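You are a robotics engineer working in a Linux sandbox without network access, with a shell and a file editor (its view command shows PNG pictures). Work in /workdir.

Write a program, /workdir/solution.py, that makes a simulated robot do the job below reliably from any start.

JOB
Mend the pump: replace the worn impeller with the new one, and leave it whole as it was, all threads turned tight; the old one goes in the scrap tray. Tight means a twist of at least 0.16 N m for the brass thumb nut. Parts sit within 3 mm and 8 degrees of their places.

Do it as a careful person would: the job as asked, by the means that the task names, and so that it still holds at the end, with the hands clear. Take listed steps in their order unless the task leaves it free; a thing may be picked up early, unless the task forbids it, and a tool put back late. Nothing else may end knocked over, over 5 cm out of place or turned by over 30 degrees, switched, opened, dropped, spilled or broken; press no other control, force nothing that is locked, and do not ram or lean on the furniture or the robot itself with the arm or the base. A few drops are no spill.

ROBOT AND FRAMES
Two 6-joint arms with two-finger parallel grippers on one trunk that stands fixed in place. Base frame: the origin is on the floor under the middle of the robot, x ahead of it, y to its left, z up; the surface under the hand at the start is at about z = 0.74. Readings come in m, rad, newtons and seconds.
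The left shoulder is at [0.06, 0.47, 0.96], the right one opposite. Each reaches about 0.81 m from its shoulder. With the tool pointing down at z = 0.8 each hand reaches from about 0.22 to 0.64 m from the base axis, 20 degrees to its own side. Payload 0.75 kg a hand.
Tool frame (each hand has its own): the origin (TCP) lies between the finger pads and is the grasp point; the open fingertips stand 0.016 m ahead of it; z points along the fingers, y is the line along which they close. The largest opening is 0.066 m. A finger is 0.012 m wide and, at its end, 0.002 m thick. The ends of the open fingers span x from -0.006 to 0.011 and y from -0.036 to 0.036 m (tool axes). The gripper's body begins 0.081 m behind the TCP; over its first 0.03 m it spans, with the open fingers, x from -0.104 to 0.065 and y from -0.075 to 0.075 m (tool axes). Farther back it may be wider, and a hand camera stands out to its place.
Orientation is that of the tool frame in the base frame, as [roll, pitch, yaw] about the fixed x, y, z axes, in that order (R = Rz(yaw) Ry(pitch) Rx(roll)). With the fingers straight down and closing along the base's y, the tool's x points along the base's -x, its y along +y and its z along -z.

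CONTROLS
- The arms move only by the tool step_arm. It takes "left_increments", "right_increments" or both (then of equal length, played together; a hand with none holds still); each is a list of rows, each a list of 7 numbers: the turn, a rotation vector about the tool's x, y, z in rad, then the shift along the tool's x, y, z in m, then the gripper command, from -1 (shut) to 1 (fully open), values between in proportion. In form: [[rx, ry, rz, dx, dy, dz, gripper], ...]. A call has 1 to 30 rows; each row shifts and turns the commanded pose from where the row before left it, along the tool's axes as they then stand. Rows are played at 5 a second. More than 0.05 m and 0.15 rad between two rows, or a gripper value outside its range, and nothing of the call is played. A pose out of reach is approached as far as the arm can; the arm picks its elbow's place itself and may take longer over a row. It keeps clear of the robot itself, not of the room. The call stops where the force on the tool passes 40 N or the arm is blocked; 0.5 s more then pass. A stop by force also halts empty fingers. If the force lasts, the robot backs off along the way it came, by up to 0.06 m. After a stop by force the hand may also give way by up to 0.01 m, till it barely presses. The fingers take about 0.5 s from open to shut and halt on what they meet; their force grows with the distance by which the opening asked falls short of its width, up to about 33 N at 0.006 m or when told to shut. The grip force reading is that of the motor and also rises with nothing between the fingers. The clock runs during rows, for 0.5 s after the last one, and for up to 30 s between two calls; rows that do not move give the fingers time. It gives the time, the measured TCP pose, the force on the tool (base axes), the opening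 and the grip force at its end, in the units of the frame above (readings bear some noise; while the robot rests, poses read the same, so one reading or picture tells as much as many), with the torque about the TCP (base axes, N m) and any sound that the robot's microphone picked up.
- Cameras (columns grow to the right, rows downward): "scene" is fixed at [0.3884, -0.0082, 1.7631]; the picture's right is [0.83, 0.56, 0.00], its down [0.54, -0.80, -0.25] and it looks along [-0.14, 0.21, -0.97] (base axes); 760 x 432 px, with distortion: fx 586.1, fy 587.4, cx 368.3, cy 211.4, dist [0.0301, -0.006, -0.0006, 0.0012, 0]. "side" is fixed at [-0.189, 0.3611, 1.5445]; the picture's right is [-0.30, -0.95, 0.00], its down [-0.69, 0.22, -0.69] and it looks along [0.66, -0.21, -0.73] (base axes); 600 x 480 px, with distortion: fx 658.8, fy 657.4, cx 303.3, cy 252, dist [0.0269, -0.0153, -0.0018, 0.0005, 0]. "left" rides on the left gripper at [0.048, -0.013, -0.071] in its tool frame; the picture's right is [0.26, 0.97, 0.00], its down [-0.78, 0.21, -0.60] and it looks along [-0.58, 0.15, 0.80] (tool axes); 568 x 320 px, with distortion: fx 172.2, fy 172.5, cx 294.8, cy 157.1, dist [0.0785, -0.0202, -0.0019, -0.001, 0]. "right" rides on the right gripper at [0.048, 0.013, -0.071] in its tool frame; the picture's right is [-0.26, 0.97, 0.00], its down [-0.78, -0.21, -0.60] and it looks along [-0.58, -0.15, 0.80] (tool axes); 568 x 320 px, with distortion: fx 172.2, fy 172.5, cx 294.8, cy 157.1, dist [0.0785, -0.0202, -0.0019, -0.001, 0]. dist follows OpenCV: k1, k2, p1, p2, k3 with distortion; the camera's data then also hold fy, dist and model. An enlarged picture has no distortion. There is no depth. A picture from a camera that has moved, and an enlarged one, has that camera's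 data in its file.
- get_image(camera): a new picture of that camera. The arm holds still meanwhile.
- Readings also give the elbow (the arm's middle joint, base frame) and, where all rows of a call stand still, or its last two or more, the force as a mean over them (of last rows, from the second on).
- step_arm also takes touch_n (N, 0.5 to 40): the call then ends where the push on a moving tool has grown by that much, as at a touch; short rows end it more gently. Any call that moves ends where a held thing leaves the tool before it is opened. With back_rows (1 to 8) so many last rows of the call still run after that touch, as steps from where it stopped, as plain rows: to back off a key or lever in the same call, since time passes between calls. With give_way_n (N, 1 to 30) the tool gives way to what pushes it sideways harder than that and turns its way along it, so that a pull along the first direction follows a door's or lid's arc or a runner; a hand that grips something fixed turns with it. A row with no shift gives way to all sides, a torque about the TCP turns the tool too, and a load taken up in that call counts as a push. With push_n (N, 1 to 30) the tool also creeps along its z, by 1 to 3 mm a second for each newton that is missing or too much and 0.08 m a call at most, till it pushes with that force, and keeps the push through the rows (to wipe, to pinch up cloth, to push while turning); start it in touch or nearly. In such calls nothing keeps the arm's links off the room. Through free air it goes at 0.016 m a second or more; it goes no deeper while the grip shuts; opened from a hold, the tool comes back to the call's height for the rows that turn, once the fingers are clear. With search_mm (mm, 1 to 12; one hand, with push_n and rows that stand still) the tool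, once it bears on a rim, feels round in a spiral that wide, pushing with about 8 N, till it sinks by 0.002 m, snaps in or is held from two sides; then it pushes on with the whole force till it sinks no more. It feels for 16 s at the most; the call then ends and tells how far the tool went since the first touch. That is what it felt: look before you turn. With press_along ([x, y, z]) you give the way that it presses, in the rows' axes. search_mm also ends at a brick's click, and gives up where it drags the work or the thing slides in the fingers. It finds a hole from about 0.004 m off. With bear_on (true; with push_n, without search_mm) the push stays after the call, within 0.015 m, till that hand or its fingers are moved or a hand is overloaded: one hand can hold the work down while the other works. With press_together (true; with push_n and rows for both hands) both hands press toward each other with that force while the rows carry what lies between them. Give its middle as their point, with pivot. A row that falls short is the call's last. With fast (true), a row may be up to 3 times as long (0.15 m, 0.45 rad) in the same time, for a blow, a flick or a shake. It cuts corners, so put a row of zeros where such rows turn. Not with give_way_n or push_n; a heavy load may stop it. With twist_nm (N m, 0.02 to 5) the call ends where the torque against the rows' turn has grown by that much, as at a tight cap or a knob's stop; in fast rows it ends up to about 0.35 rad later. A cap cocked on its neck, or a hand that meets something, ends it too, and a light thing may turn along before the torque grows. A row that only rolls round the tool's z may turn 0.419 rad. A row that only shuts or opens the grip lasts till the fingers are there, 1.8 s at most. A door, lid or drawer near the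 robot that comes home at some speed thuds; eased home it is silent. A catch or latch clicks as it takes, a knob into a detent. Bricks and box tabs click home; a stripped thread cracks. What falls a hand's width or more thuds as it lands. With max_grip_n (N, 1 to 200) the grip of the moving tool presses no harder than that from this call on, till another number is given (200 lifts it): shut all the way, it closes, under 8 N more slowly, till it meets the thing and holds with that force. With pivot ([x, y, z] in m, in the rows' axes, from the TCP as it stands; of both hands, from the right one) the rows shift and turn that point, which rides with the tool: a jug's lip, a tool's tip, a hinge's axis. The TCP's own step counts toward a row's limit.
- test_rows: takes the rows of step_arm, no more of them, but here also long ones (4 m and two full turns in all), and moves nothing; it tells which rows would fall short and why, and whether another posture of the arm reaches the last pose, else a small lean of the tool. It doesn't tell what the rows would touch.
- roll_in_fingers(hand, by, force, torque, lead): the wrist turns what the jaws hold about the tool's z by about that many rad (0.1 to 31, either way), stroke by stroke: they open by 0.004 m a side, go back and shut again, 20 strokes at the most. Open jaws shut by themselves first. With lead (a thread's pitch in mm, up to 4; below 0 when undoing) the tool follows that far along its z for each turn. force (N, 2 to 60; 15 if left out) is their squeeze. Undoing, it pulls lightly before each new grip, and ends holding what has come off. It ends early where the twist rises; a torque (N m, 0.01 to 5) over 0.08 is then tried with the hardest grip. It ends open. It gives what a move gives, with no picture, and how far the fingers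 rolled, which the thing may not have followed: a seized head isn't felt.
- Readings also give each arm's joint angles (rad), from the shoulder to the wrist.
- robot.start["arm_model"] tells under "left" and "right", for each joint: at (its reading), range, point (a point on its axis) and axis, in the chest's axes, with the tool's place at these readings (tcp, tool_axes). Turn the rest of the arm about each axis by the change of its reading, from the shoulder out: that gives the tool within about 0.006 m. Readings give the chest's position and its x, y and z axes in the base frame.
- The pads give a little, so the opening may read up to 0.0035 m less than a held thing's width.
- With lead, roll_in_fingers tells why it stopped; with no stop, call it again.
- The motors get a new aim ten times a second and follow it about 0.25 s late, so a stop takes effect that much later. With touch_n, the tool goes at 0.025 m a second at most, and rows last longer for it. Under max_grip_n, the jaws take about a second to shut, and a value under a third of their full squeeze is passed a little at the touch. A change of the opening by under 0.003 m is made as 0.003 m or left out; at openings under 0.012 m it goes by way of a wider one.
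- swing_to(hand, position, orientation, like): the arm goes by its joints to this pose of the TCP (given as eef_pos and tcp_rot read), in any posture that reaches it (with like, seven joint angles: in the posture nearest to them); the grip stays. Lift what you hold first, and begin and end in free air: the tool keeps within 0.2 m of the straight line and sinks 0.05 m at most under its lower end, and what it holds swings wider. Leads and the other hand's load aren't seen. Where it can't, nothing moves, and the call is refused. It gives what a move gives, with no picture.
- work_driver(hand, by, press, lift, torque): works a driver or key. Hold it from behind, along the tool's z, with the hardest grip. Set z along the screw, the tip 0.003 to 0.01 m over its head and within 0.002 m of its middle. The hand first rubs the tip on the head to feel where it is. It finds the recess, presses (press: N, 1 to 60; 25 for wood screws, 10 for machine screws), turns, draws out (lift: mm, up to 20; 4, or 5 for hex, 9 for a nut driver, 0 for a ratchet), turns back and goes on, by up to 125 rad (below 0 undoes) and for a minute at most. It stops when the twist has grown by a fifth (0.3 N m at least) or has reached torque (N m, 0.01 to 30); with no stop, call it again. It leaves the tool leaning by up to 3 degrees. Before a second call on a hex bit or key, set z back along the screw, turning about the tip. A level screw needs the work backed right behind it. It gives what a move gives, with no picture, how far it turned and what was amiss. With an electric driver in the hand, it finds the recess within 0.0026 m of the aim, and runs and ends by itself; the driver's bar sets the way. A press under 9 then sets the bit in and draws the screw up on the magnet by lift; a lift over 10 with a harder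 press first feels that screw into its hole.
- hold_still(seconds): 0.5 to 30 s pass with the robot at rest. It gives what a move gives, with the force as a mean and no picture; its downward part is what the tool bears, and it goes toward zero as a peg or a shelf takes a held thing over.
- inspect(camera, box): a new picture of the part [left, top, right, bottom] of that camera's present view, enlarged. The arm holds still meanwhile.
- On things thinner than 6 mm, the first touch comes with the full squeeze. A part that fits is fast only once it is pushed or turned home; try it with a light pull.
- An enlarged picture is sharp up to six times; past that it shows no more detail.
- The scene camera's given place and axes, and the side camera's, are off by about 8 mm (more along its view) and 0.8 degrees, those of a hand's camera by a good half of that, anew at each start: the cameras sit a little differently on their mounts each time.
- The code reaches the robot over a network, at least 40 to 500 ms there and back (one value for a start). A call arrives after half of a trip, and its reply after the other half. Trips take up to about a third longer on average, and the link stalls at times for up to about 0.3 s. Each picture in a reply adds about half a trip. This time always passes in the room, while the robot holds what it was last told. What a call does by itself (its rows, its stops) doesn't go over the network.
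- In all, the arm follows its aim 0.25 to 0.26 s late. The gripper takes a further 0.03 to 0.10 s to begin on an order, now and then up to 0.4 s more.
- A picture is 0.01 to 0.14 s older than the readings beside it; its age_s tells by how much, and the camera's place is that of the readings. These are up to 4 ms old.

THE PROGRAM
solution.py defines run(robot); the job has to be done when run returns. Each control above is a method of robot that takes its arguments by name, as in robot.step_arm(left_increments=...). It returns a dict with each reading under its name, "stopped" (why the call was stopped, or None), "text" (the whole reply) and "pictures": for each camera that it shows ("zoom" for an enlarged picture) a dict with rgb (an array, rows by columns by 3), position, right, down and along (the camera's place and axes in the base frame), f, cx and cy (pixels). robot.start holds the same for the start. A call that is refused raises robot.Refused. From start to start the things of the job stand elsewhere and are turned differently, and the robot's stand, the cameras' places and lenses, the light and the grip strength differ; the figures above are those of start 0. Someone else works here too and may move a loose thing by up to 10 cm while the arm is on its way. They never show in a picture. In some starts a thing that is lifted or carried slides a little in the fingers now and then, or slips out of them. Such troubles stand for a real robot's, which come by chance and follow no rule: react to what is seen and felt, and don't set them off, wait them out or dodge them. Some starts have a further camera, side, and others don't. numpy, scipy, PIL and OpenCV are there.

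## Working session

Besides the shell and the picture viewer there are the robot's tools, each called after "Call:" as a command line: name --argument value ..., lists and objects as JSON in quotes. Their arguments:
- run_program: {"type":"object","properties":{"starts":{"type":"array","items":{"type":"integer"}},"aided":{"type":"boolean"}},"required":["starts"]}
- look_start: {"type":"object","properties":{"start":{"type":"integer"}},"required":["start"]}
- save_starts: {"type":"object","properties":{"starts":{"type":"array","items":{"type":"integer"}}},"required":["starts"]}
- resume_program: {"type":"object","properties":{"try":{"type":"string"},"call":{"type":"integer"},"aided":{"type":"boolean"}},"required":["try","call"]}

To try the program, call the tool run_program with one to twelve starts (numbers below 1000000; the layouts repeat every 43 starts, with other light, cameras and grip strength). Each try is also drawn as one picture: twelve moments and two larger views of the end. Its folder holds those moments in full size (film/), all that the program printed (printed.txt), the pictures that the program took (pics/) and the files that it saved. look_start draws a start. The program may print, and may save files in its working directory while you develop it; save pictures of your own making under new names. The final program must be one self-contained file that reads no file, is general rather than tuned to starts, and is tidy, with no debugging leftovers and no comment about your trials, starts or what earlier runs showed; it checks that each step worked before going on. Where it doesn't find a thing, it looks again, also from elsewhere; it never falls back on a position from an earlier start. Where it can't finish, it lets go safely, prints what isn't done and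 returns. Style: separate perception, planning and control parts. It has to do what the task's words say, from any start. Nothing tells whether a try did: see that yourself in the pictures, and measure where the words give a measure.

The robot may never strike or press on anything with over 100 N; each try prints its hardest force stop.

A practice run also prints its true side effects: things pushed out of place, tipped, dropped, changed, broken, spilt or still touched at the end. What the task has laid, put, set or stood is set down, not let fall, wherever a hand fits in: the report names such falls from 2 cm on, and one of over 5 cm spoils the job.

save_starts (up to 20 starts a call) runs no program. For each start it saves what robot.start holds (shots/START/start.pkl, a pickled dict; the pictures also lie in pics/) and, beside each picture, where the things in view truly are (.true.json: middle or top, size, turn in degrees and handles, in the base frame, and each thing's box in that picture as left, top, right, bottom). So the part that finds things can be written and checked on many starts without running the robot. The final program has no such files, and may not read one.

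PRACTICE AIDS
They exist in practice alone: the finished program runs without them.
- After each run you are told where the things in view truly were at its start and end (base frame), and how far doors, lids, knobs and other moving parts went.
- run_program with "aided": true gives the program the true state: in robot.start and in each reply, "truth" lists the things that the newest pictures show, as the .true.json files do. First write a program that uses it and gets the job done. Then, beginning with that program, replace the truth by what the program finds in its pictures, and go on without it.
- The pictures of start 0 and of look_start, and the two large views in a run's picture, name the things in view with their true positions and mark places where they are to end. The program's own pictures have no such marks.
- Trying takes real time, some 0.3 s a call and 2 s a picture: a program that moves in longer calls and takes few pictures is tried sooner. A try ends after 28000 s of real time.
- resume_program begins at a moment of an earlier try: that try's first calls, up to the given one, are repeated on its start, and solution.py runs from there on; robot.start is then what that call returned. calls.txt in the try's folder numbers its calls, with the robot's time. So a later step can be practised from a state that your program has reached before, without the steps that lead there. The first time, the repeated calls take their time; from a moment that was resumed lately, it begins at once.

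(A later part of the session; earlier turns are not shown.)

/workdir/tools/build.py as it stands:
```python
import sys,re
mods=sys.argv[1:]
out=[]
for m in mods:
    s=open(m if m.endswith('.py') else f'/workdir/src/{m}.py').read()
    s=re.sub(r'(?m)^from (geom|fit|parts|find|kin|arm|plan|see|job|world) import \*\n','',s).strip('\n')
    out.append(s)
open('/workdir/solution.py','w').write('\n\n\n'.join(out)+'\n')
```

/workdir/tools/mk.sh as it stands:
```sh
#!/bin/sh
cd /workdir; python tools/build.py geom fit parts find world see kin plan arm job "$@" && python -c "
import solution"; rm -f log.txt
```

```bash
cd /workdir && tools/mk.sh && wc -l solution.py && sed -n 1,760p solution.py
```

```text
2156 solution.py
import itertools
from collections import namedtuple
from contextlib import suppress
from functools import cache, partial

import cv2
import numpy as np
from scipy.optimize import least_squares
from scipy.spatial import ConvexHull
from scipy.spatial.transform import Rotation

# ---------------------------------------------------------------------------
# Geometry. A pose is a 4 x 4 matrix, a twist is [shift, rotation vector].
# ---------------------------------------------------------------------------

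MM = 1e-3
DEG = np.pi / 180
UP = np.array([0.0, 0.0, 1.0])


def rot(vector):
    return cv2.Rodrigues(np.asarray(vector, float))[0]


def rot_z(angle):
    return rot([0.0, 0.0, angle])


def rot_vector(matrix):
    return Rotation.from_matrix(matrix).as_rotvec()


def pose_of(position=(0, 0, 0), rotation=None):
    pose = np.eye(4)
    pose[:3, 3] = position
    if rotation is not None:
        pose[:3, :3] = rotation
    return pose


def inverse(pose):
    return pose_of(-pose[:3, :3].T @ pose[:3, 3], pose[:3, :3].T)


def apply(pose, points):
    return np.asarray(points, float) @ pose[:3, :3].T + pose[:3, 3]


def shifted(pose, shift):
    """The pose moved along the axes of its parent frame."""
    return pose_of(shift) @ pose


def raised(pose, height):
    return shifted(pose, UP * height)


def turned(pose, angle):
    """The pose turned about its own z."""
    return pose @ pose_of(rotation=rot_z(angle))


def nudged(pose, twist):
    """The pose moved by a twist about its own origin, along its parent's axes."""
    return pose_of(pose[:3, 3] + twist[:3], rot(twist[3:]) @ pose[:3, :3])


def twist_between(start, end):
    return np.r_[end[:3, 3] - start[:3, 3], rot_vector(end[:3, :3] @ start[:3, :3].T)]


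def yaw_of(pose):
    return np.arctan2(pose[1, 0] - pose[0, 1], pose[0, 0] + pose[1, 1])


def heading_of(vector):
    return np.arctan2(vector[1], vector[0])


def tilt_of(pose):
    return np.arccos(np.clip(pose[2, 2], -1, 1))


def stands(pose):
    return tilt_of(pose) < 15 * DEG


def levelled(pose, within=6 * DEG):
    """The pose set exactly upright, if it nearly is."""
    return pose_of(pose[:3, 3], rot_z(yaw_of(pose))) if tilt_of(pose) < within else pose


def spun_like(pose, like):
    """The pose turned about its own z to be as much like another as it can."""
    return turned(pose, yaw_of(inverse(pose) @ like))


def wrap(angle, period=2 * np.pi):
    return (angle + period / 2) % period - period / 2


def polar(radius, angle, height=0.0):
    return np.array([radius * np.cos(angle), radius * np.sin(angle), height])


def length(vector):
    return float(np.linalg.norm(vector))


def unit(vectors):
    return vectors / (np.linalg.norm(vectors, axis=-1, keepdims=True) + 1e-12)


def is_near(first, second, distance, angle):
    twist = twist_between(first, second)
    return length(twist[:3]) < distance and length(twist[3:]) < angle


def ball(centre, radius):
    """Points that outline a ball."""
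    return centre + radius * unit(np.array(list(itertools.product((-1, 0, 1), repeat=3))))


# ---------------------------------------------------------------------------
# Perception: fitting the edges of a known shape to pictures
# ---------------------------------------------------------------------------


class Solid:
    """A convex body."""

    def __init__(self, corners, planes=None):
        self.corners = np.asarray(corners, float)
        self.planes = np.unique(ConvexHull(self.corners).equations.round(7), axis=0) if planes is None else planes
        self.low, self.high = self.corners.min(axis=0), self.corners.max(axis=0)

    def moved(self, pose):
        return Solid(apply(pose, self.corners), self.planes @ inverse(pose))


class Shape:
    """A rigid thing: the edges that show in a picture and the solids that hide them."""

    def __init__(self, step=1.0 * MM):
        self.step = step
        self.points = np.zeros((0, 3))
        self.tangents = np.zeros((0, 3))
        self.tags = np.zeros(0, object)
        self.rods = []
        self.solids = []

    def curve(self, points, tangents, tag=""):
        self.points = np.vstack([self.points, points])
        self.tangents = np.vstack([self.tangents, unit(np.asarray(tangents))])
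        self.tags = np.r_[self.tags, [tag] * len(points)]

    def ring(self, radius, height, centre=(0, 0), tag=""):
        angles = np.linspace(0, 2 * np.pi, max(24, int(2 * np.pi * radius / self.step)), endpoint=False)
        c, s = np.cos(angles), np.sin(angles)
        self.curve(np.c_[centre[0] + radius * c, centre[1] + radius * s, height + 0 * c], np.c_[-s, c, 0 * c], tag)

    def line(self, start, end, tag=""):
        start, end = np.asarray(start, float), np.asarray(end, float)
        count = max(6, int(length(end - start) / self.step))
        share = (np.arange(count)[:, None] + 1) / (count + 1)
        self.curve(start + share * (end - start), np.tile(end - start, (count, 1)), tag)

    def polygon(self, corners, tag=""):
        for start, end in zip(corners, np.roll(corners, -1, axis=0)):
            self.line(start, end, tag)

    def rod(self, start, end, radius, tag=""):
        """A cylinder's two outlines, which depend on where it is seen from."""
        self.rods.append((np.asarray(start, float), np.asarray(end, float), radius, tag))

    def solid(self, corners):
        self.solids.append(Solid(corners))

    def drum(self, profile, centre=(0, 0)):
        """A convex solid of revolution, given as (radius, height) pairs."""
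        angles = np.linspace(0, 2 * np.pi, 24, endpoint=False)
        self.solid([polar(r, a, h) + [centre[0], centre[1], 0] for r, h in profile for a in angles])

    def block(self, low, high):
        self.solid([[x, y, z] for x in (low[0], high[0]) for y in (low[1], high[1]) for z in (low[2], high[2])])

    def joined(self, other, pose=np.eye(4), edges=True):
        """A new shape: this one with another standing at a pose in its frame."""
        both = Shape()
        both.points, both.tangents, both.tags, both.rods = self.points, self.tangents, self.tags, list(self.rods)
        both.solids = self.solids + [solid.moved(pose) for solid in other.solids]
        if edges:
            both.points = np.vstack([self.points, apply(pose, other.points)])
            both.tangents = np.vstack([self.tangents, other.tangents @ pose[:3, :3].T])
            both.tags = np.r_[self.tags, other.tags]
            both.rods += [(apply(pose, a), apply(pose, b), r, tag) for a, b, r, tag in other.rods]
        return both

    def edges_from(self, eye):
        """Points, tangents and tags of all edges as seen from a point, hidden or not."""
        outlines = Shape()
        for start, end, radius, tag in self.rods:
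            axis = unit(end - start)
            across = (eye - start) - ((eye - start) @ axis) * axis
            if length(across) > 1.5 * radius:
                cosine = radius / length(across)
                for side in (-1, 1):
                    out = cosine * unit(across) + side * np.sqrt(1 - cosine ** 2) * np.cross(axis, unit(across))
                    outlines.line(start + radius * out, end + radius * out, tag)
        return (np.vstack([self.points, outlines.points]), np.vstack([self.tangents, outlines.tangents]),
                np.r_[self.tags, outlines.tags])

    def hides(self, eye, points, margin=-0.15 * MM):
        """Which of the points are hidden from the eye by the solids, grown by a margin."""
        hidden = np.zeros(len(points), bool)
        for solid in self.solids:
            outside = solid.planes[:, :3] @ eye + solid.planes[:, 3] - margin
            slope = (points - eye) @ solid.planes[:, :3].T
            share = -outside / np.where(np.abs(slope) < 1e-12, 1e-12, slope)
            enter = np.where(slope < 0, share, 0).max(axis=1)
            leave = np.where(slope >= 0, share, 1).min(axis=1)
            hidden |= enter < np.minimum(leave, 1)
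        return hidden

    def distance(self, points, most):
        """How far each point is from the nearest solid; near corners it is underrated."""
        distance = np.full(len(points), most)
        low, high = points.min(axis=0) - most, points.max(axis=0) + most
        for solid in self.solids:
            if np.all(solid.low < high) and np.all(solid.high > low):
                near = np.all((points > solid.low - most) & (points < solid.high + most), axis=1)
                outside = points[near] @ solid.planes[:, :3].T + solid.planes[:, 3]
                distance[near] = np.minimum(distance[near], outside.max(axis=1))
        return distance


class View:
    """One picture with its lens, and the camera's pose in whatever frame the caller works in."""

    def __init__(self, picture, pose=None):
        self.rgb = np.ascontiguousarray(picture["rgb"], np.uint8)
        self.height, self.width = self.rgb.shape[:2]
        self.focal = np.array([picture["f"], picture.get("fy", picture["f"])])
        self.centre = np.array([picture["cx"], picture["cy"]]) - 0.5
        self.dist = np.asarray(picture.get("dist", np.zeros(5)), float)
        axes = np.column_stack([picture["right"], picture["down"], picture["along"]])
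        self.given_pose = pose_of(picture["position"], Rotation.from_matrix(axes).as_matrix())
        self.pose = self.given_pose if pose is None else pose
        self.blinds = []
        self.lab = cv2.cvtColor(self.rgb.astype(np.float32) / 255, cv2.COLOR_RGB2Lab)
        self.smooth = cv2.GaussianBlur(self.lab, (0, 0), 0.8)

    def project(self, points):
        """Pixels of points given in the view's working frame; far off the picture if behind the lens."""
        local = apply(inverse(self.pose), points)
        flat = local[..., :2] / np.maximum(local[..., 2:], 1e-4)
        if self.dist.any():
            k1, k2, p1, p2 = self.dist[:4]
            x, y = flat[..., 0], flat[..., 1]
            r2 = np.minimum(x * x + y * y, 3.5)
            gain = 1 + k1 * r2 + k2 * r2 * r2
            flat = np.stack([x * gain + 2 * p1 * x * y + p2 * (r2 + 2 * x * x),
                             y * gain + p1 * (r2 + 2 * y * y) + 2 * p2 * x * y], axis=-1)
        return flat * self.focal + self.centre

    def rays(self, pixels):
        flat = (np.asarray(pixels, float).reshape(-1, 2) - self.centre) / self.focal
        if self.dist.any():
            flat = cv2.undistortPoints(flat[:, None], np.eye(3), self.dist)[:, 0]
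        return unit(np.c_[flat, np.ones(len(flat))]) @ self.pose[:3, :3].T

    def on_level(self, pixels, height):
        """Where the rays through these pixels meet a horizontal plane."""
        rays, eye = self.rays(pixels), self.pose[:3, 3]
        return eye + rays * ((height - eye[2]) / np.minimum(rays[:, 2], -1e-6))[:, None]

    def inside(self, pixels, border=0):
        return np.all((pixels >= border) & (pixels <= [self.width - 1 - border, self.height - 1 - border]), axis=-1)

    def shows(self, points):
        """Which points lie in the picture and not behind one of its blinds: (shape, pose, margin)."""
        shown = self.inside(self.project(points), 3)
        for shape, pose, margin in self.blinds:
            into = inverse(pose)
            shown[shown] = ~shape.hides(apply(into, self.pose[:3, 3]), apply(into, points[shown]), margin)
        return shown

    def pick(self, image, points):
        """An image's values at the pixels nearest to where points show."""
        columns, rows = np.rint(np.clip(self.project(points), 0, [self.width - 1, self.height - 1])).astype(int).T
        return image[rows, columns]

    def sample(self, image, pixels):
        pixels = np.asarray(pixels, np.float32)
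        return cv2.remap(image, pixels[..., 0], pixels[..., 1], cv2.INTER_LINEAR, borderMode=cv2.BORDER_REPLICATE)


class EdgeSearch:
    """The visible edge points of a shape in one view, each with the picture's edges found across it."""

    CANDIDATES = 4

    def __init__(self, view, shape, pose, reach):
        self.view = view
        eye = apply(inverse(pose), view.pose[:3, 3])
        points, tangents, tags = shape.edges_from(eye)
        pixels = view.project(apply(pose, points))
        facing = ~shape.hides(eye, points)
        keep = facing & view.shows(apply(pose, points))
        self.out_of_sight = facing.sum() - keep.sum()
        self.points, self.tags, self.pixels = points[keep], tags[keep], pixels[keep]
        along = unit(view.project(apply(pose, self.points + 1e-4 * tangents[keep])) - self.pixels)
        self.normals = along[:, ::-1] * [-1, 1]
        self.offsets = self.strengths = np.zeros((0, self.CANDIDATES))
        if len(self.points):
            self.find_edges(along, int(np.ceil(reach)) + 2)

    def find_edges(self, along, reach):
        steps = np.arange(-reach, reach + 1.0)
        lines = self.pixels[:, None] + steps[None, :, None] * self.normals[:, None]
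        profile = np.mean([self.view.sample(self.view.smooth, lines + side * along[:, None])
                           for side in (-1.5, 0, 1.5)], axis=0)
        slope = np.linalg.norm(profile[:, 2:] - profile[:, :-2], axis=2) / 2
        slope /= 0.5 + np.minimum(profile[:, 1:-1, 0], 60) / 100
        before, middle, after = slope[:, :-2], slope[:, 1:-1], slope[:, 2:]
        peaks = np.where((middle >= before) & (middle > after), middle, 0)
        fine = steps[2:-2] + 0.5 * (before - after) / np.minimum(before - 2 * middle + after, -1e-6)
        best = np.argsort(-peaks, axis=1)[:, :self.CANDIDATES]
        peaks = np.take_along_axis(peaks, best, axis=1)
        self.offsets = np.take_along_axis(fine, best, axis=1)
        self.strengths = peaks ** 4 / (peaks ** 4 + 0.9 ** 4) * (0.6 + 0.4 * peaks / (peaks + 3))

    def travel(self, pose):
        """How far each point lies across its edge at this pose, in pixels from where the search was made."""
        return np.sum((self.view.project(apply(pose, self.points)) - self.pixels) * self.normals, axis=1)

    def match(self, pose, spread):
        """For each point the miss to the edges near it and how much that counts."""
        misses = self.offsets - self.travel(pose)[:, None]
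        weights = self.strengths * np.exp(-0.5 * np.minimum((misses / spread) ** 2, 50))
        total = weights.sum(axis=1)
        return (weights * misses).sum(axis=1) / (total + 1e-9), total / (total + 0.15), weights.max(axis=1)

    def jacobian(self, pose):
        here = self.travel(pose)
        return np.column_stack([(self.travel(nudged(pose, 1e-6 * step)) - here) / 1e-6 for step in np.eye(6)])


class Fit:
    """A shape's pose as found in pictures.

    support is the share of its visible edges that were seen; merit also counts those out of sight, as met by chance.
    """

    CHANCE = 0.35

    def __init__(self, pose, information, searches):
        self.pose, self.information, self.searches = pose, information, searches
        self.hits = np.concatenate([s.match(pose, 1.5)[2] for s in searches])
        self.tags = np.concatenate([s.tags for s in searches])
< truncated lines 362-423 >
...11.6 * MM, 21.1 * MM, tag="neck")
    nut.ring(6.7 * MM, 0, tag="foot")
    nut.ring(3 * MM, 0, tag="bore")
    nut.rod(mm(0, 0, 0), mm(0, 0, 21), 6.7 * MM, "shank")
    nut.rod(mm(0, 0, 21), mm(0, 0, 33), 11.65 * MM, "head")
    nut.drum(mm((11.6, 21.1), (11.6, 33)))
    nut.drum(mm((6.7, 0), (6.7, 22)))
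    return nut


def cover_shape():
    cover = Shape()
    dome = mm((39.9, 0), (39.95, 19.9), (36, 26), (16, 29))
    for radius, height in dome[:3]:
        cover.ring(radius, height, tag="dome")
    cover.ring(35 * MM, 0, tag="dome")
    cover.rod(mm(0, 0, 0), mm(0, 0, 20), 40 * MM, "dome")
    cover.drum(dome)
    cover.ring(11.3 * MM, COVER_HEIGHT, tag="inlet")
    cover.ring(16.1 * MM, 55 * MM, tag="inlet")
    cover.rod(mm(0, 0, 29), mm(0, 0, 55), 16.1 * MM, "inlet")
    cover.drum(mm((16.1, 20), (16.1, 55), (15, 56)))
    for stud in STUDS:
        cover.ring(10.4 * MM, EAR_HEIGHT, stud, "ear")
        cover.ring(10.4 * MM, 0, stud, "ear")
        cover.drum(mm((10.4, 0), (10.4, 8)), stud)
        cover.solid(mm(*itertools.product((36, 48), (-7, 7), (0, 8))) @ rot_z(heading_of(stud)).T)
    angles = np.linspace(0, 2 * np.pi, 48, endpoint=False)
    mouth = mm(*[(-72, 8.65 * np.cos(a), 12.2 + 8.65 * np.sin(a)) for a in angles])
    cover.curve(mouth, np.roll(mouth, 1, axis=0) - np.roll(mouth, -1, axis=0), "spout")
    cover.rod(mm(-41, 0, 12.2), mm(-72, 0, 12.2), 8.65 * MM, "spout")
    cover.solid(np.vstack([mouth[::2], mouth[::2] * [0, 1, 1]]))
    return cover


def body_shape():
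    body = Shape()
    body.ring(62.9 * MM, -1.1 * MM, tag="flange")
    body.ring(62.9 * MM, -10.2 * MM, tag="flange")
    body.drum(mm((62, 0), (62.9, -1.1), (62.9, -10.2)))
    body.drum(mm((48, -10), (48, -100)))
    body.block(mm(-62.5, -27.5, -72), mm(0, 27.5, -34))
    body.polygon(rectangle(64.8, 69.8, -99.5), "plate")
    body.block(mm(-64.8, -69.8, -104), mm(64.8, 69.8, -99.5))
    return body


def impeller_shape():
    impeller = Shape()
    impeller.ring(28 * MM, 0, tag="disc")
    impeller.ring(28 * MM, 2.6 * MM, tag="disc")
    impeller.drum(mm((28, 0), (28, 2.6)))
    impeller.ring(9.5 * MM, 26.7 * MM, tag="hub")
    impeller.ring(8.6 * MM, IMPELLER_HEIGHT, tag="hub")
    impeller.rod(mm(0, 0, 12), mm(0, 0, 26), 9.5 * MM, "hub")
    impeller.drum(mm((9.5, 0), (9.5, 26.7), (8.6, 28)))
    impeller.polygon(rectangle(4.25, 4.25, 28), "bore")
    for vane in range(8):
        middle = np.array([polar((12.3 + 15 * share) * MM, (45 * vane + 0.8 + 41.5 * share) * DEG, 11.75 * MM)
                           for share in np.linspace(0, 1, 16)])
        along = unit(np.gradient(middle, axis=0))
        for side in (-1, 1):
            impeller.curve(middle + side * 0.8 * MM * np.cross(UP, along), along, "vane")
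    return impeller


def seat_shape():
    """What the cover hides of the flange: the O-ring and the studs."""
    seat = Shape()
    seat.ring(34.5 * MM, 1.2 * MM, tag="ring")
    seat.ring(31.2 * MM, 1.8 * MM, tag="ring")
    for stud in STUDS:
        seat.rod(stud, stud + mm(0, 0, 19), 3 * MM, "stud")
        seat.ring(2.6 * MM, STUD_HEIGHT, stud, "stud")
        seat.drum(mm((2.9, 0), (2.9, 19), (2.5, 19.9)), stud)
    return seat


def shaft_shape():
    shaft = Shape()
    shaft.ring(9.05 * MM, SHOULDER_HEIGHT, tag="shoulder")
    shaft.drum(mm((9.05, 0), (9.05, 3)))
    foot, neck, tip = rectangle(4, 4, 3), rectangle(4, 4, 21), rectangle(2.65, 2.65, 24)
    shaft.polygon(neck, "shaft")
    shaft.polygon(tip, "shaft")
    for corners in zip(foot, neck, tip):
        shaft.line(*corners[:2], "shaft")
        shaft.line(*corners[1:], "shaft")
    shaft.solid(np.vstack([foot, neck, tip]))
    return shaft


def tray_shape():
    tray = Shape(2 * MM)
    for inset, height in ((0, 35), (3, 35), (3, 4), (0, 0)):
        for side in (-1, 1):
            tray.line(mm(side * (60 - inset), -65, height), mm(side * (60 - inset), 65, height))
            tray.line(mm(-50, side * (75 - inset), height), mm(50, side * (75 - inset), height))
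    tray.block(mm(-60, -75, 0), mm(60, 75, 4))
    for side in (-1, 1):
        tray.block(mm(side * 57, -75, 0), mm(side * 60, 75, 35))
        tray.block(mm(-60, side * 72, 0), mm(60, side * 75, 35))
    return tray


def leaflet_shape():
    """A sheet that leans back by 60 degrees, facing -x."""
    def on_sheet(*places):
        return mm(*[(-96.5 + rise * np.cos(60 * DEG), y, rise * np.sin(60 * DEG)) for y, rise in places])

    leaflet = Shape(5 * MM)
    sheet = on_sheet((210, 1), (-210, 1), (-210, 304), (210, 304))
    leaflet.polygon(sheet)
    leaflet.polygon(on_sheet((-82, 18), (-190, 18), (-190, 119), (-82, 119)))
    leaflet.solid(np.vstack([sheet, mm((97, 210, 0), (97, -210, 0), (97, 210, 263), (97, -210, 263))]))
    return leaflet


def finger_shape(opening):
    """Both fingers in the tool's frame."""
    fingers = Shape()
    for side in (-1, 1):
        def at(*corners):
            return (mm(*corners) + [0, opening / 2, 0]) * [1, side, 1]
        tip_near, tip_far, heel, back_tip, back = at((8.3, 0, 15.8), (-1.23, 0, 15.8), (-10.36, 2.45, -10),
                                                     (8.82, 2.76, 14), (14.76, 15.19, -15))
        fingers.line(tip_near, tip_far, "tip")
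        fingers.line(tip_far, heel, "tip")
        fingers.line(back_tip, back, "tip")
        fingers.solid(at((8.4, 0, 15.8), (-1.23, 0, 15.8), (8.4, 1.9, 15.8), (-1.23, 1.9, 15.8),
                         (19.4, 5, -37.5), (19.4, 24.8, -37.5), (-20, 5, -37.5), (-20, 24.8, -37.5)))
        fingers.solid(at(*[(x, y, z) for y in (5.5, 32) for x, z in
                           ((19, -36), (27, -40), (32.5, -48), (32.5, -56), (26, -62), (-27, -62), (-20, -36))]))
    return fingers


NUT, COVER, IMPELLER = nut_shape(), cover_shape(), impeller_shape()
BODY, SEAT, SHAFT = body_shape(), seat_shape(), shaft_shape()
TRAY, LEAFLET = tray_shape(), leaflet_shape()


# ---------------------------------------------------------------------------
# Perception: finding a shape whose place is only roughly known
# ---------------------------------------------------------------------------

SPACE = np.eye(3)
LEVEL, PLUMB = SPACE[:2], SPACE[2:]


class EdgeMap:
    """For each of eight directions, how near each pixel lies to an edge that faces that way."""

    WAYS = 8

    def __init__(self, view, slack):
        self.view = view
        across = cv2.Sobel(view.smooth, cv2.CV_32F, 1, 0, scale=1 / 8)
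        downward = cv2.Sobel(view.smooth, cv2.CV_32F, 0, 1, scale=1 / 8)
        xx, xy, yy = [(a * b).sum(axis=2) for a, b in ((across, across), (across, downward), (downward, downward))]
        facing = 0.5 * np.arctan2(2 * xy, xx - yy)
        slope = np.sqrt(xx + yy) / (0.5 + np.minimum(view.smooth[..., 0], 60) / 100)
        strength = slope ** 3 / (slope ** 3 + 1.3 ** 3)
        size = 2 * int(round(slack)) + 1
        layers = []
        for way in range(self.WAYS):
            layer = strength * np.cos(facing - np.pi * way / self.WAYS) ** 8
            layer = cv2.dilate(layer.astype(np.float32), cv2.getStructuringElement(cv2.MORPH_ELLIPSE, (size, size)))
            layers.append(cv2.GaussianBlur(layer, (0, 0), 0.4 + slack / 2))
        layers = np.array(layers)
        self.layers = layers - 0.5 * np.roll(layers, self.WAYS // 2, axis=0)

    def scores(self, shape, pose, shifts, near, count=160):
        """How well the shape's edges are met with the shape at this pose plus each of the shifts."""
        view = self.view
        eye = apply(inverse(pose), view.pose[:3, 3])
        points, tangents, _ = shape.edges_from(eye)
        seen = ~shape.hides(eye, points)
        points, tangents = apply(pose, points[seen]), tangents[seen] @ pose[:3, :3].T
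        if near:
            seen = view.shows(points)
            points, tangents = points[seen], tangents[seen]
        along = view.project(points + 1e-4 * tangents) - view.project(points)
        ways = np.rint(np.arctan2(along[:, 0], -along[:, 1]) / np.pi * self.WAYS).astype(int) % self.WAYS
        chosen = np.unique(np.linspace(0, len(points) - 1, min(count, len(points))).astype(int))
        total = np.zeros(len(shifts))
        for point, way in zip(points[chosen], ways[chosen]):
            pixels = view.project(point + shifts)
            inside = view.inside(pixels)
            columns, rows = np.rint(pixels[inside]).astype(int).T
            total[inside] += self.layers[way, rows, columns]
        return total / max(len(chosen), 1)


def grid(reach, step, axes=LEVEL):
    """Shifts along some axes, a step apart and no longer than reach."""
    steps = np.array(list(itertools.product(np.arange(-reach, reach + step / 2, step), repeat=len(axes))))
    return steps[np.linalg.norm(steps, axis=1) <= reach + 1e-9] @ axes


def pixel_size(view, point):
    return max(apply(inverse(view.pose), point)[2], 0.05) / view.focal[0]


def search(view, shape, guesses, shifts, step, keep=1):
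    """The best places for a shape, best first: any of the guessed poses, moved by shifts that lie a step apart."""
    if len(shifts) == 0:
        return []
    edges = EdgeMap(view, 0.5 * step / pixel_size(view, guesses[0][:3, 3]))
    scores = np.array([edges.scores(shape, guess, shifts, near=np.abs(shifts).max() < 0.05) for guess in guesses])
    axes, found = np.array(guesses)[:, :3, 2], []
    while len(found) < keep and scores.max() > -1:
        guess, at = np.unravel_index(scores.argmax(), scores.shape)
        found.append(shifted(guesses[guess], shifts[at]))
        alike, close = axes @ axes[guess] > np.cos(25 * DEG), np.linalg.norm(shifts - shifts[at], axis=1) < 25 * MM
        scores[np.ix_(alike, close)] = -1
    return found


# ---------------------------------------------------------------------------
# Perception: what is known of the scene. The world frame is the base frame,
# moved by a little so that the pump stands where it was first seen.
# ---------------------------------------------------------------------------

TABLE_LEVEL = 0.74
STAND_FRONT = 0.18


class Thing:
    """Something loose that is the same in so many ways when turned about its z.

    Its pose is None while it is held or has never been seen; missing means that it has to be looked for.
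    """

    doubt = np.array([3 * MM, 3 * MM, 0.1 * MM, 0.1 * DEG, 0.1 * DEG, 5 * DEG])

    def __init__(self, name, shape, ways):
        self.name, self.shape, self.ways = name, shape, ways
        self.corners = np.vstack([solid.corners for solid in shape.solids])
        self.radius = np.linalg.norm(self.corners[:, :2], axis=1).max()
        self.height = self.corners[:, 2].max()
        self.repeat = 2 * np.pi / ways
        self.pose, self.missing = None, False

    def middle(self, pose):
        return apply(pose, UP * self.height / 2)

    def bottom(self, pose):
        return apply(pose, self.corners)[:, 2].min()

    def outline(self, pose, margin):
        """Points that a picture has to hold to show the thing."""
        return ball(self.middle(pose), np.hypot(self.radius, self.height / 2) + margin)

    def turnings(self, pose, step, turn):
        """The pose turned by up to so much either way, finely enough for a search on a grid with this step."""
        turn = min(turn, self.repeat / 2)
        count = int(np.ceil(turn / np.clip(2 * step / self.radius, 1 * DEG, 12 * DEG)))
        return [turned(pose, angle) for angle in np.linspace(-turn, turn, 2 * count + 1)]

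    def topplings(self, pose):
        """For each way in which a light touch may leave the thing lying, the poses to try in a search."""
        return []

    def aligned(self, pose, like):
        """Of the poses in which the thing is the same as in this one, the one that is turned most like another."""
        turn = yaw_of(inverse(pose) @ like)
        return turned(pose, turn - wrap(turn, 2 * np.pi / self.ways))


class Part(Thing):
    """A part of the pump, which slides onto a peg. Its seat and the peg's top are given in the pump's frame.

    Upright, it is gripped at its grip_level; fallen, across one of its knobs, whose axes are parallel to its own.
    From less than its tipping_tilt it falls upright, else into one of its rests: (tilt, side that is down) in degrees.
    """

    doubt = np.array([3 * MM] * 3 + [0.5 * DEG] * 2 + [5 * DEG])

    def __init__(self, name, shape, ways, seat, peg_top):
        super().__init__(name, shape, ways)
        self.seat, self.peg_top = pose_of(seat), peg_top
        self.dropped = False

    def resting(self, rotation):
        """The pose in which the part, turned like this, rests with its middle over the origin."""
        middle = rotation[:, 2] * self.height / 2
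        return pose_of([-middle[0], -middle[1], -(self.corners @ rotation[2]).min()], rotation)

    def lying(self, tilt, side):
        """The poses of a rest over the origin, at all headings."""
        rest = rot([0, tilt * DEG, 0]) @ rot_z(-side * DEG)
        headings = np.arange(0, 2 * np.pi if tilt % 180 else self.repeat, 12 * DEG)
        return [self.resting(rot_z(heading) @ rest) for heading in headings]

    def tumbles(self, room):
        """Poses over the origin in which a fall may leave the part: leaning on something or, given room, in a rest."""
        leaning = [self.resting(rot(polar(ring * 13 * DEG, heading)) @ rot_z(yaw_of(self.pose)))
                   for ring in range(1, 5) for heading in np.linspace(0, 2 * np.pi, 6 * ring, endpoint=False)]
        return leaning + [pose for rest in self.rests if self.radius < room for pose in self.lying(*rest)]


class Cover(Part):
    grip_level, grip_width = 40 * MM, 31.5 * MM
    knobs, knob_width = [stud + UP * EAR_HEIGHT / 2 for stud in STUDS], 20 * MM
    tipping_tilt = 50 * DEG
    rests = [(124, side) for side in (-72, -58, -43, 43, 58, 72)] + [(133, -130), (133, 130), (180, 0)]

    def __init__(self):
        super().__init__("cover", COVER, 1, (0, 0, 0), STUD_HEIGHT)


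class Impeller(Part):
    grip_level, grip_width = 17 * MM, 17.6 * MM
    knobs, knob_width = [UP * 3 * MM], 54.8 * MM
    tipping_tilt, rests = 60 * DEG, [(136, 0), (180, 0)]

    def __init__(self, name):
        super().__init__(name, IMPELLER, 4, UP * SHOULDER_HEIGHT, SHAFT_HEIGHT)
        self.repeat = 45 * DEG

    def aligned(self, pose, like):
        return super().aligned(pose, like) if tilt_of(pose) < self.tipping_tilt else spun_like(pose, like)


class Nut(Part):
    grip_level, grip_width = 22 * MM, 21.6 * MM
    knobs, knob_width = [UP * 27 * MM], grip_width
    tipping_tilt, rests = 15 * DEG, [(90, 0), (78, 0), (180, 0)]

    def __init__(self, name, stud):
        super().__init__(name, NUT, 24, stud + UP * EAR_HEIGHT, STUD_HEIGHT)
        self.turns_on_stud = 6.6

    def topplings(self, pose):
        spot = [*self.middle(pose)[:2], self.bottom(pose)]
        return [[shifted(lying, spot) for lying in self.lying(*rest)] for rest in [(0, 0)] + self.rests]

    def aligned(self, pose, like):
        return spun_like(pose, like)
```

```bash
cd /workdir && sed -n 360,425p solution.py
```

```text
        self.tags = np.concatenate([s.tags for s in searches])
        self.count = len(self.hits)
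        self.support = float(self.hits.sum() / max(self.count, 1))
        out_of_sight = sum(search.out_of_sight for search in searches)
        self.merit = float(self.hits.sum() + self.CHANCE * out_of_sight) / max(self.count + out_of_sight, 1)

    def support_of(self, *tags):
        hits = self.hits[np.isin(self.tags, tags)]
        return float(hits.mean()) if len(hits) > 5 else np.nan


def fit_shape(views, shape, guess, doubt, reach):
    """Pull a shape (or one for each view) onto the views' edges. doubt: the guess's standard error as a twist."""
    shapes = shape if isinstance(shape, list) else [shape] * len(views)
    stiffness = np.diag(1 / np.asarray(doubt, float) ** 2)
    pose, information = guess, stiffness
    spread = max(reach / 2, 1.0)
    while True:
        searches = [EdgeSearch(view, seen, pose, 2 * spread + 2) for view, seen in zip(views, shapes)]
        jacobians = [search.jacobian(pose) for search in searches]
        for _ in range(6):
            information, pull = stiffness.copy(), stiffness @ twist_between(pose, guess)
            for search, jacobian in zip(searches, jacobians):
                miss, weight, _ = search.match(pose, spread)
                weighted = jacobian.T * (weight / (4 * spread ** 2))
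                information += weighted @ jacobian
                pull += weighted @ miss
            pose = nudged(pose, np.linalg.solve(information, pull))
        if spread <= 1.0:
            return Fit(pose, information, searches)
        spread = max(spread / 1.7, 1.0)


# ---------------------------------------------------------------------------
# Perception: the parts. Each stands on its own origin with z up; the pump's
# origin is the middle of its flange's top face, with the spout toward -x.
# ---------------------------------------------------------------------------

FLANGE_HEIGHT = 104 * MM
STUDS = [polar(52 * MM, angle * DEG) for angle in (0, 115, -115)]
EAR_HEIGHT = 8 * MM
NUT_HEIGHT = 33 * MM
COVER_HEIGHT = 56 * MM
IMPELLER_HEIGHT = 28 * MM
SHOULDER_HEIGHT = 3 * MM
SHAFT_HEIGHT = 24 * MM
STUD_HEIGHT = 20 * MM
FULL_OPENING = 66 * MM


def mm(*values):
    return np.array(values, float) * MM


def rectangle(x, y, height):
    return mm((x, y, height), (-x, y, height), (-x, -y, height), (x, -y, height))


def nut_shape():
    nut = Shape()
    nut.ring(11.6 * MM, NUT_HEIGHT, tag="head")
    nut.ring(3 * MM, NUT_HEIGHT, tag="bore")
    nut.ring(11.6 * MM, 21.1 * MM, tag="neck")
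    nut.ring(6.7 * MM, 0, tag="foot")
    nut.ring(3 * MM, 0, tag="bore")
    nut.rod(mm(0, 0, 0), mm(0, 0, 21), 6.7 * MM, "shank")
```

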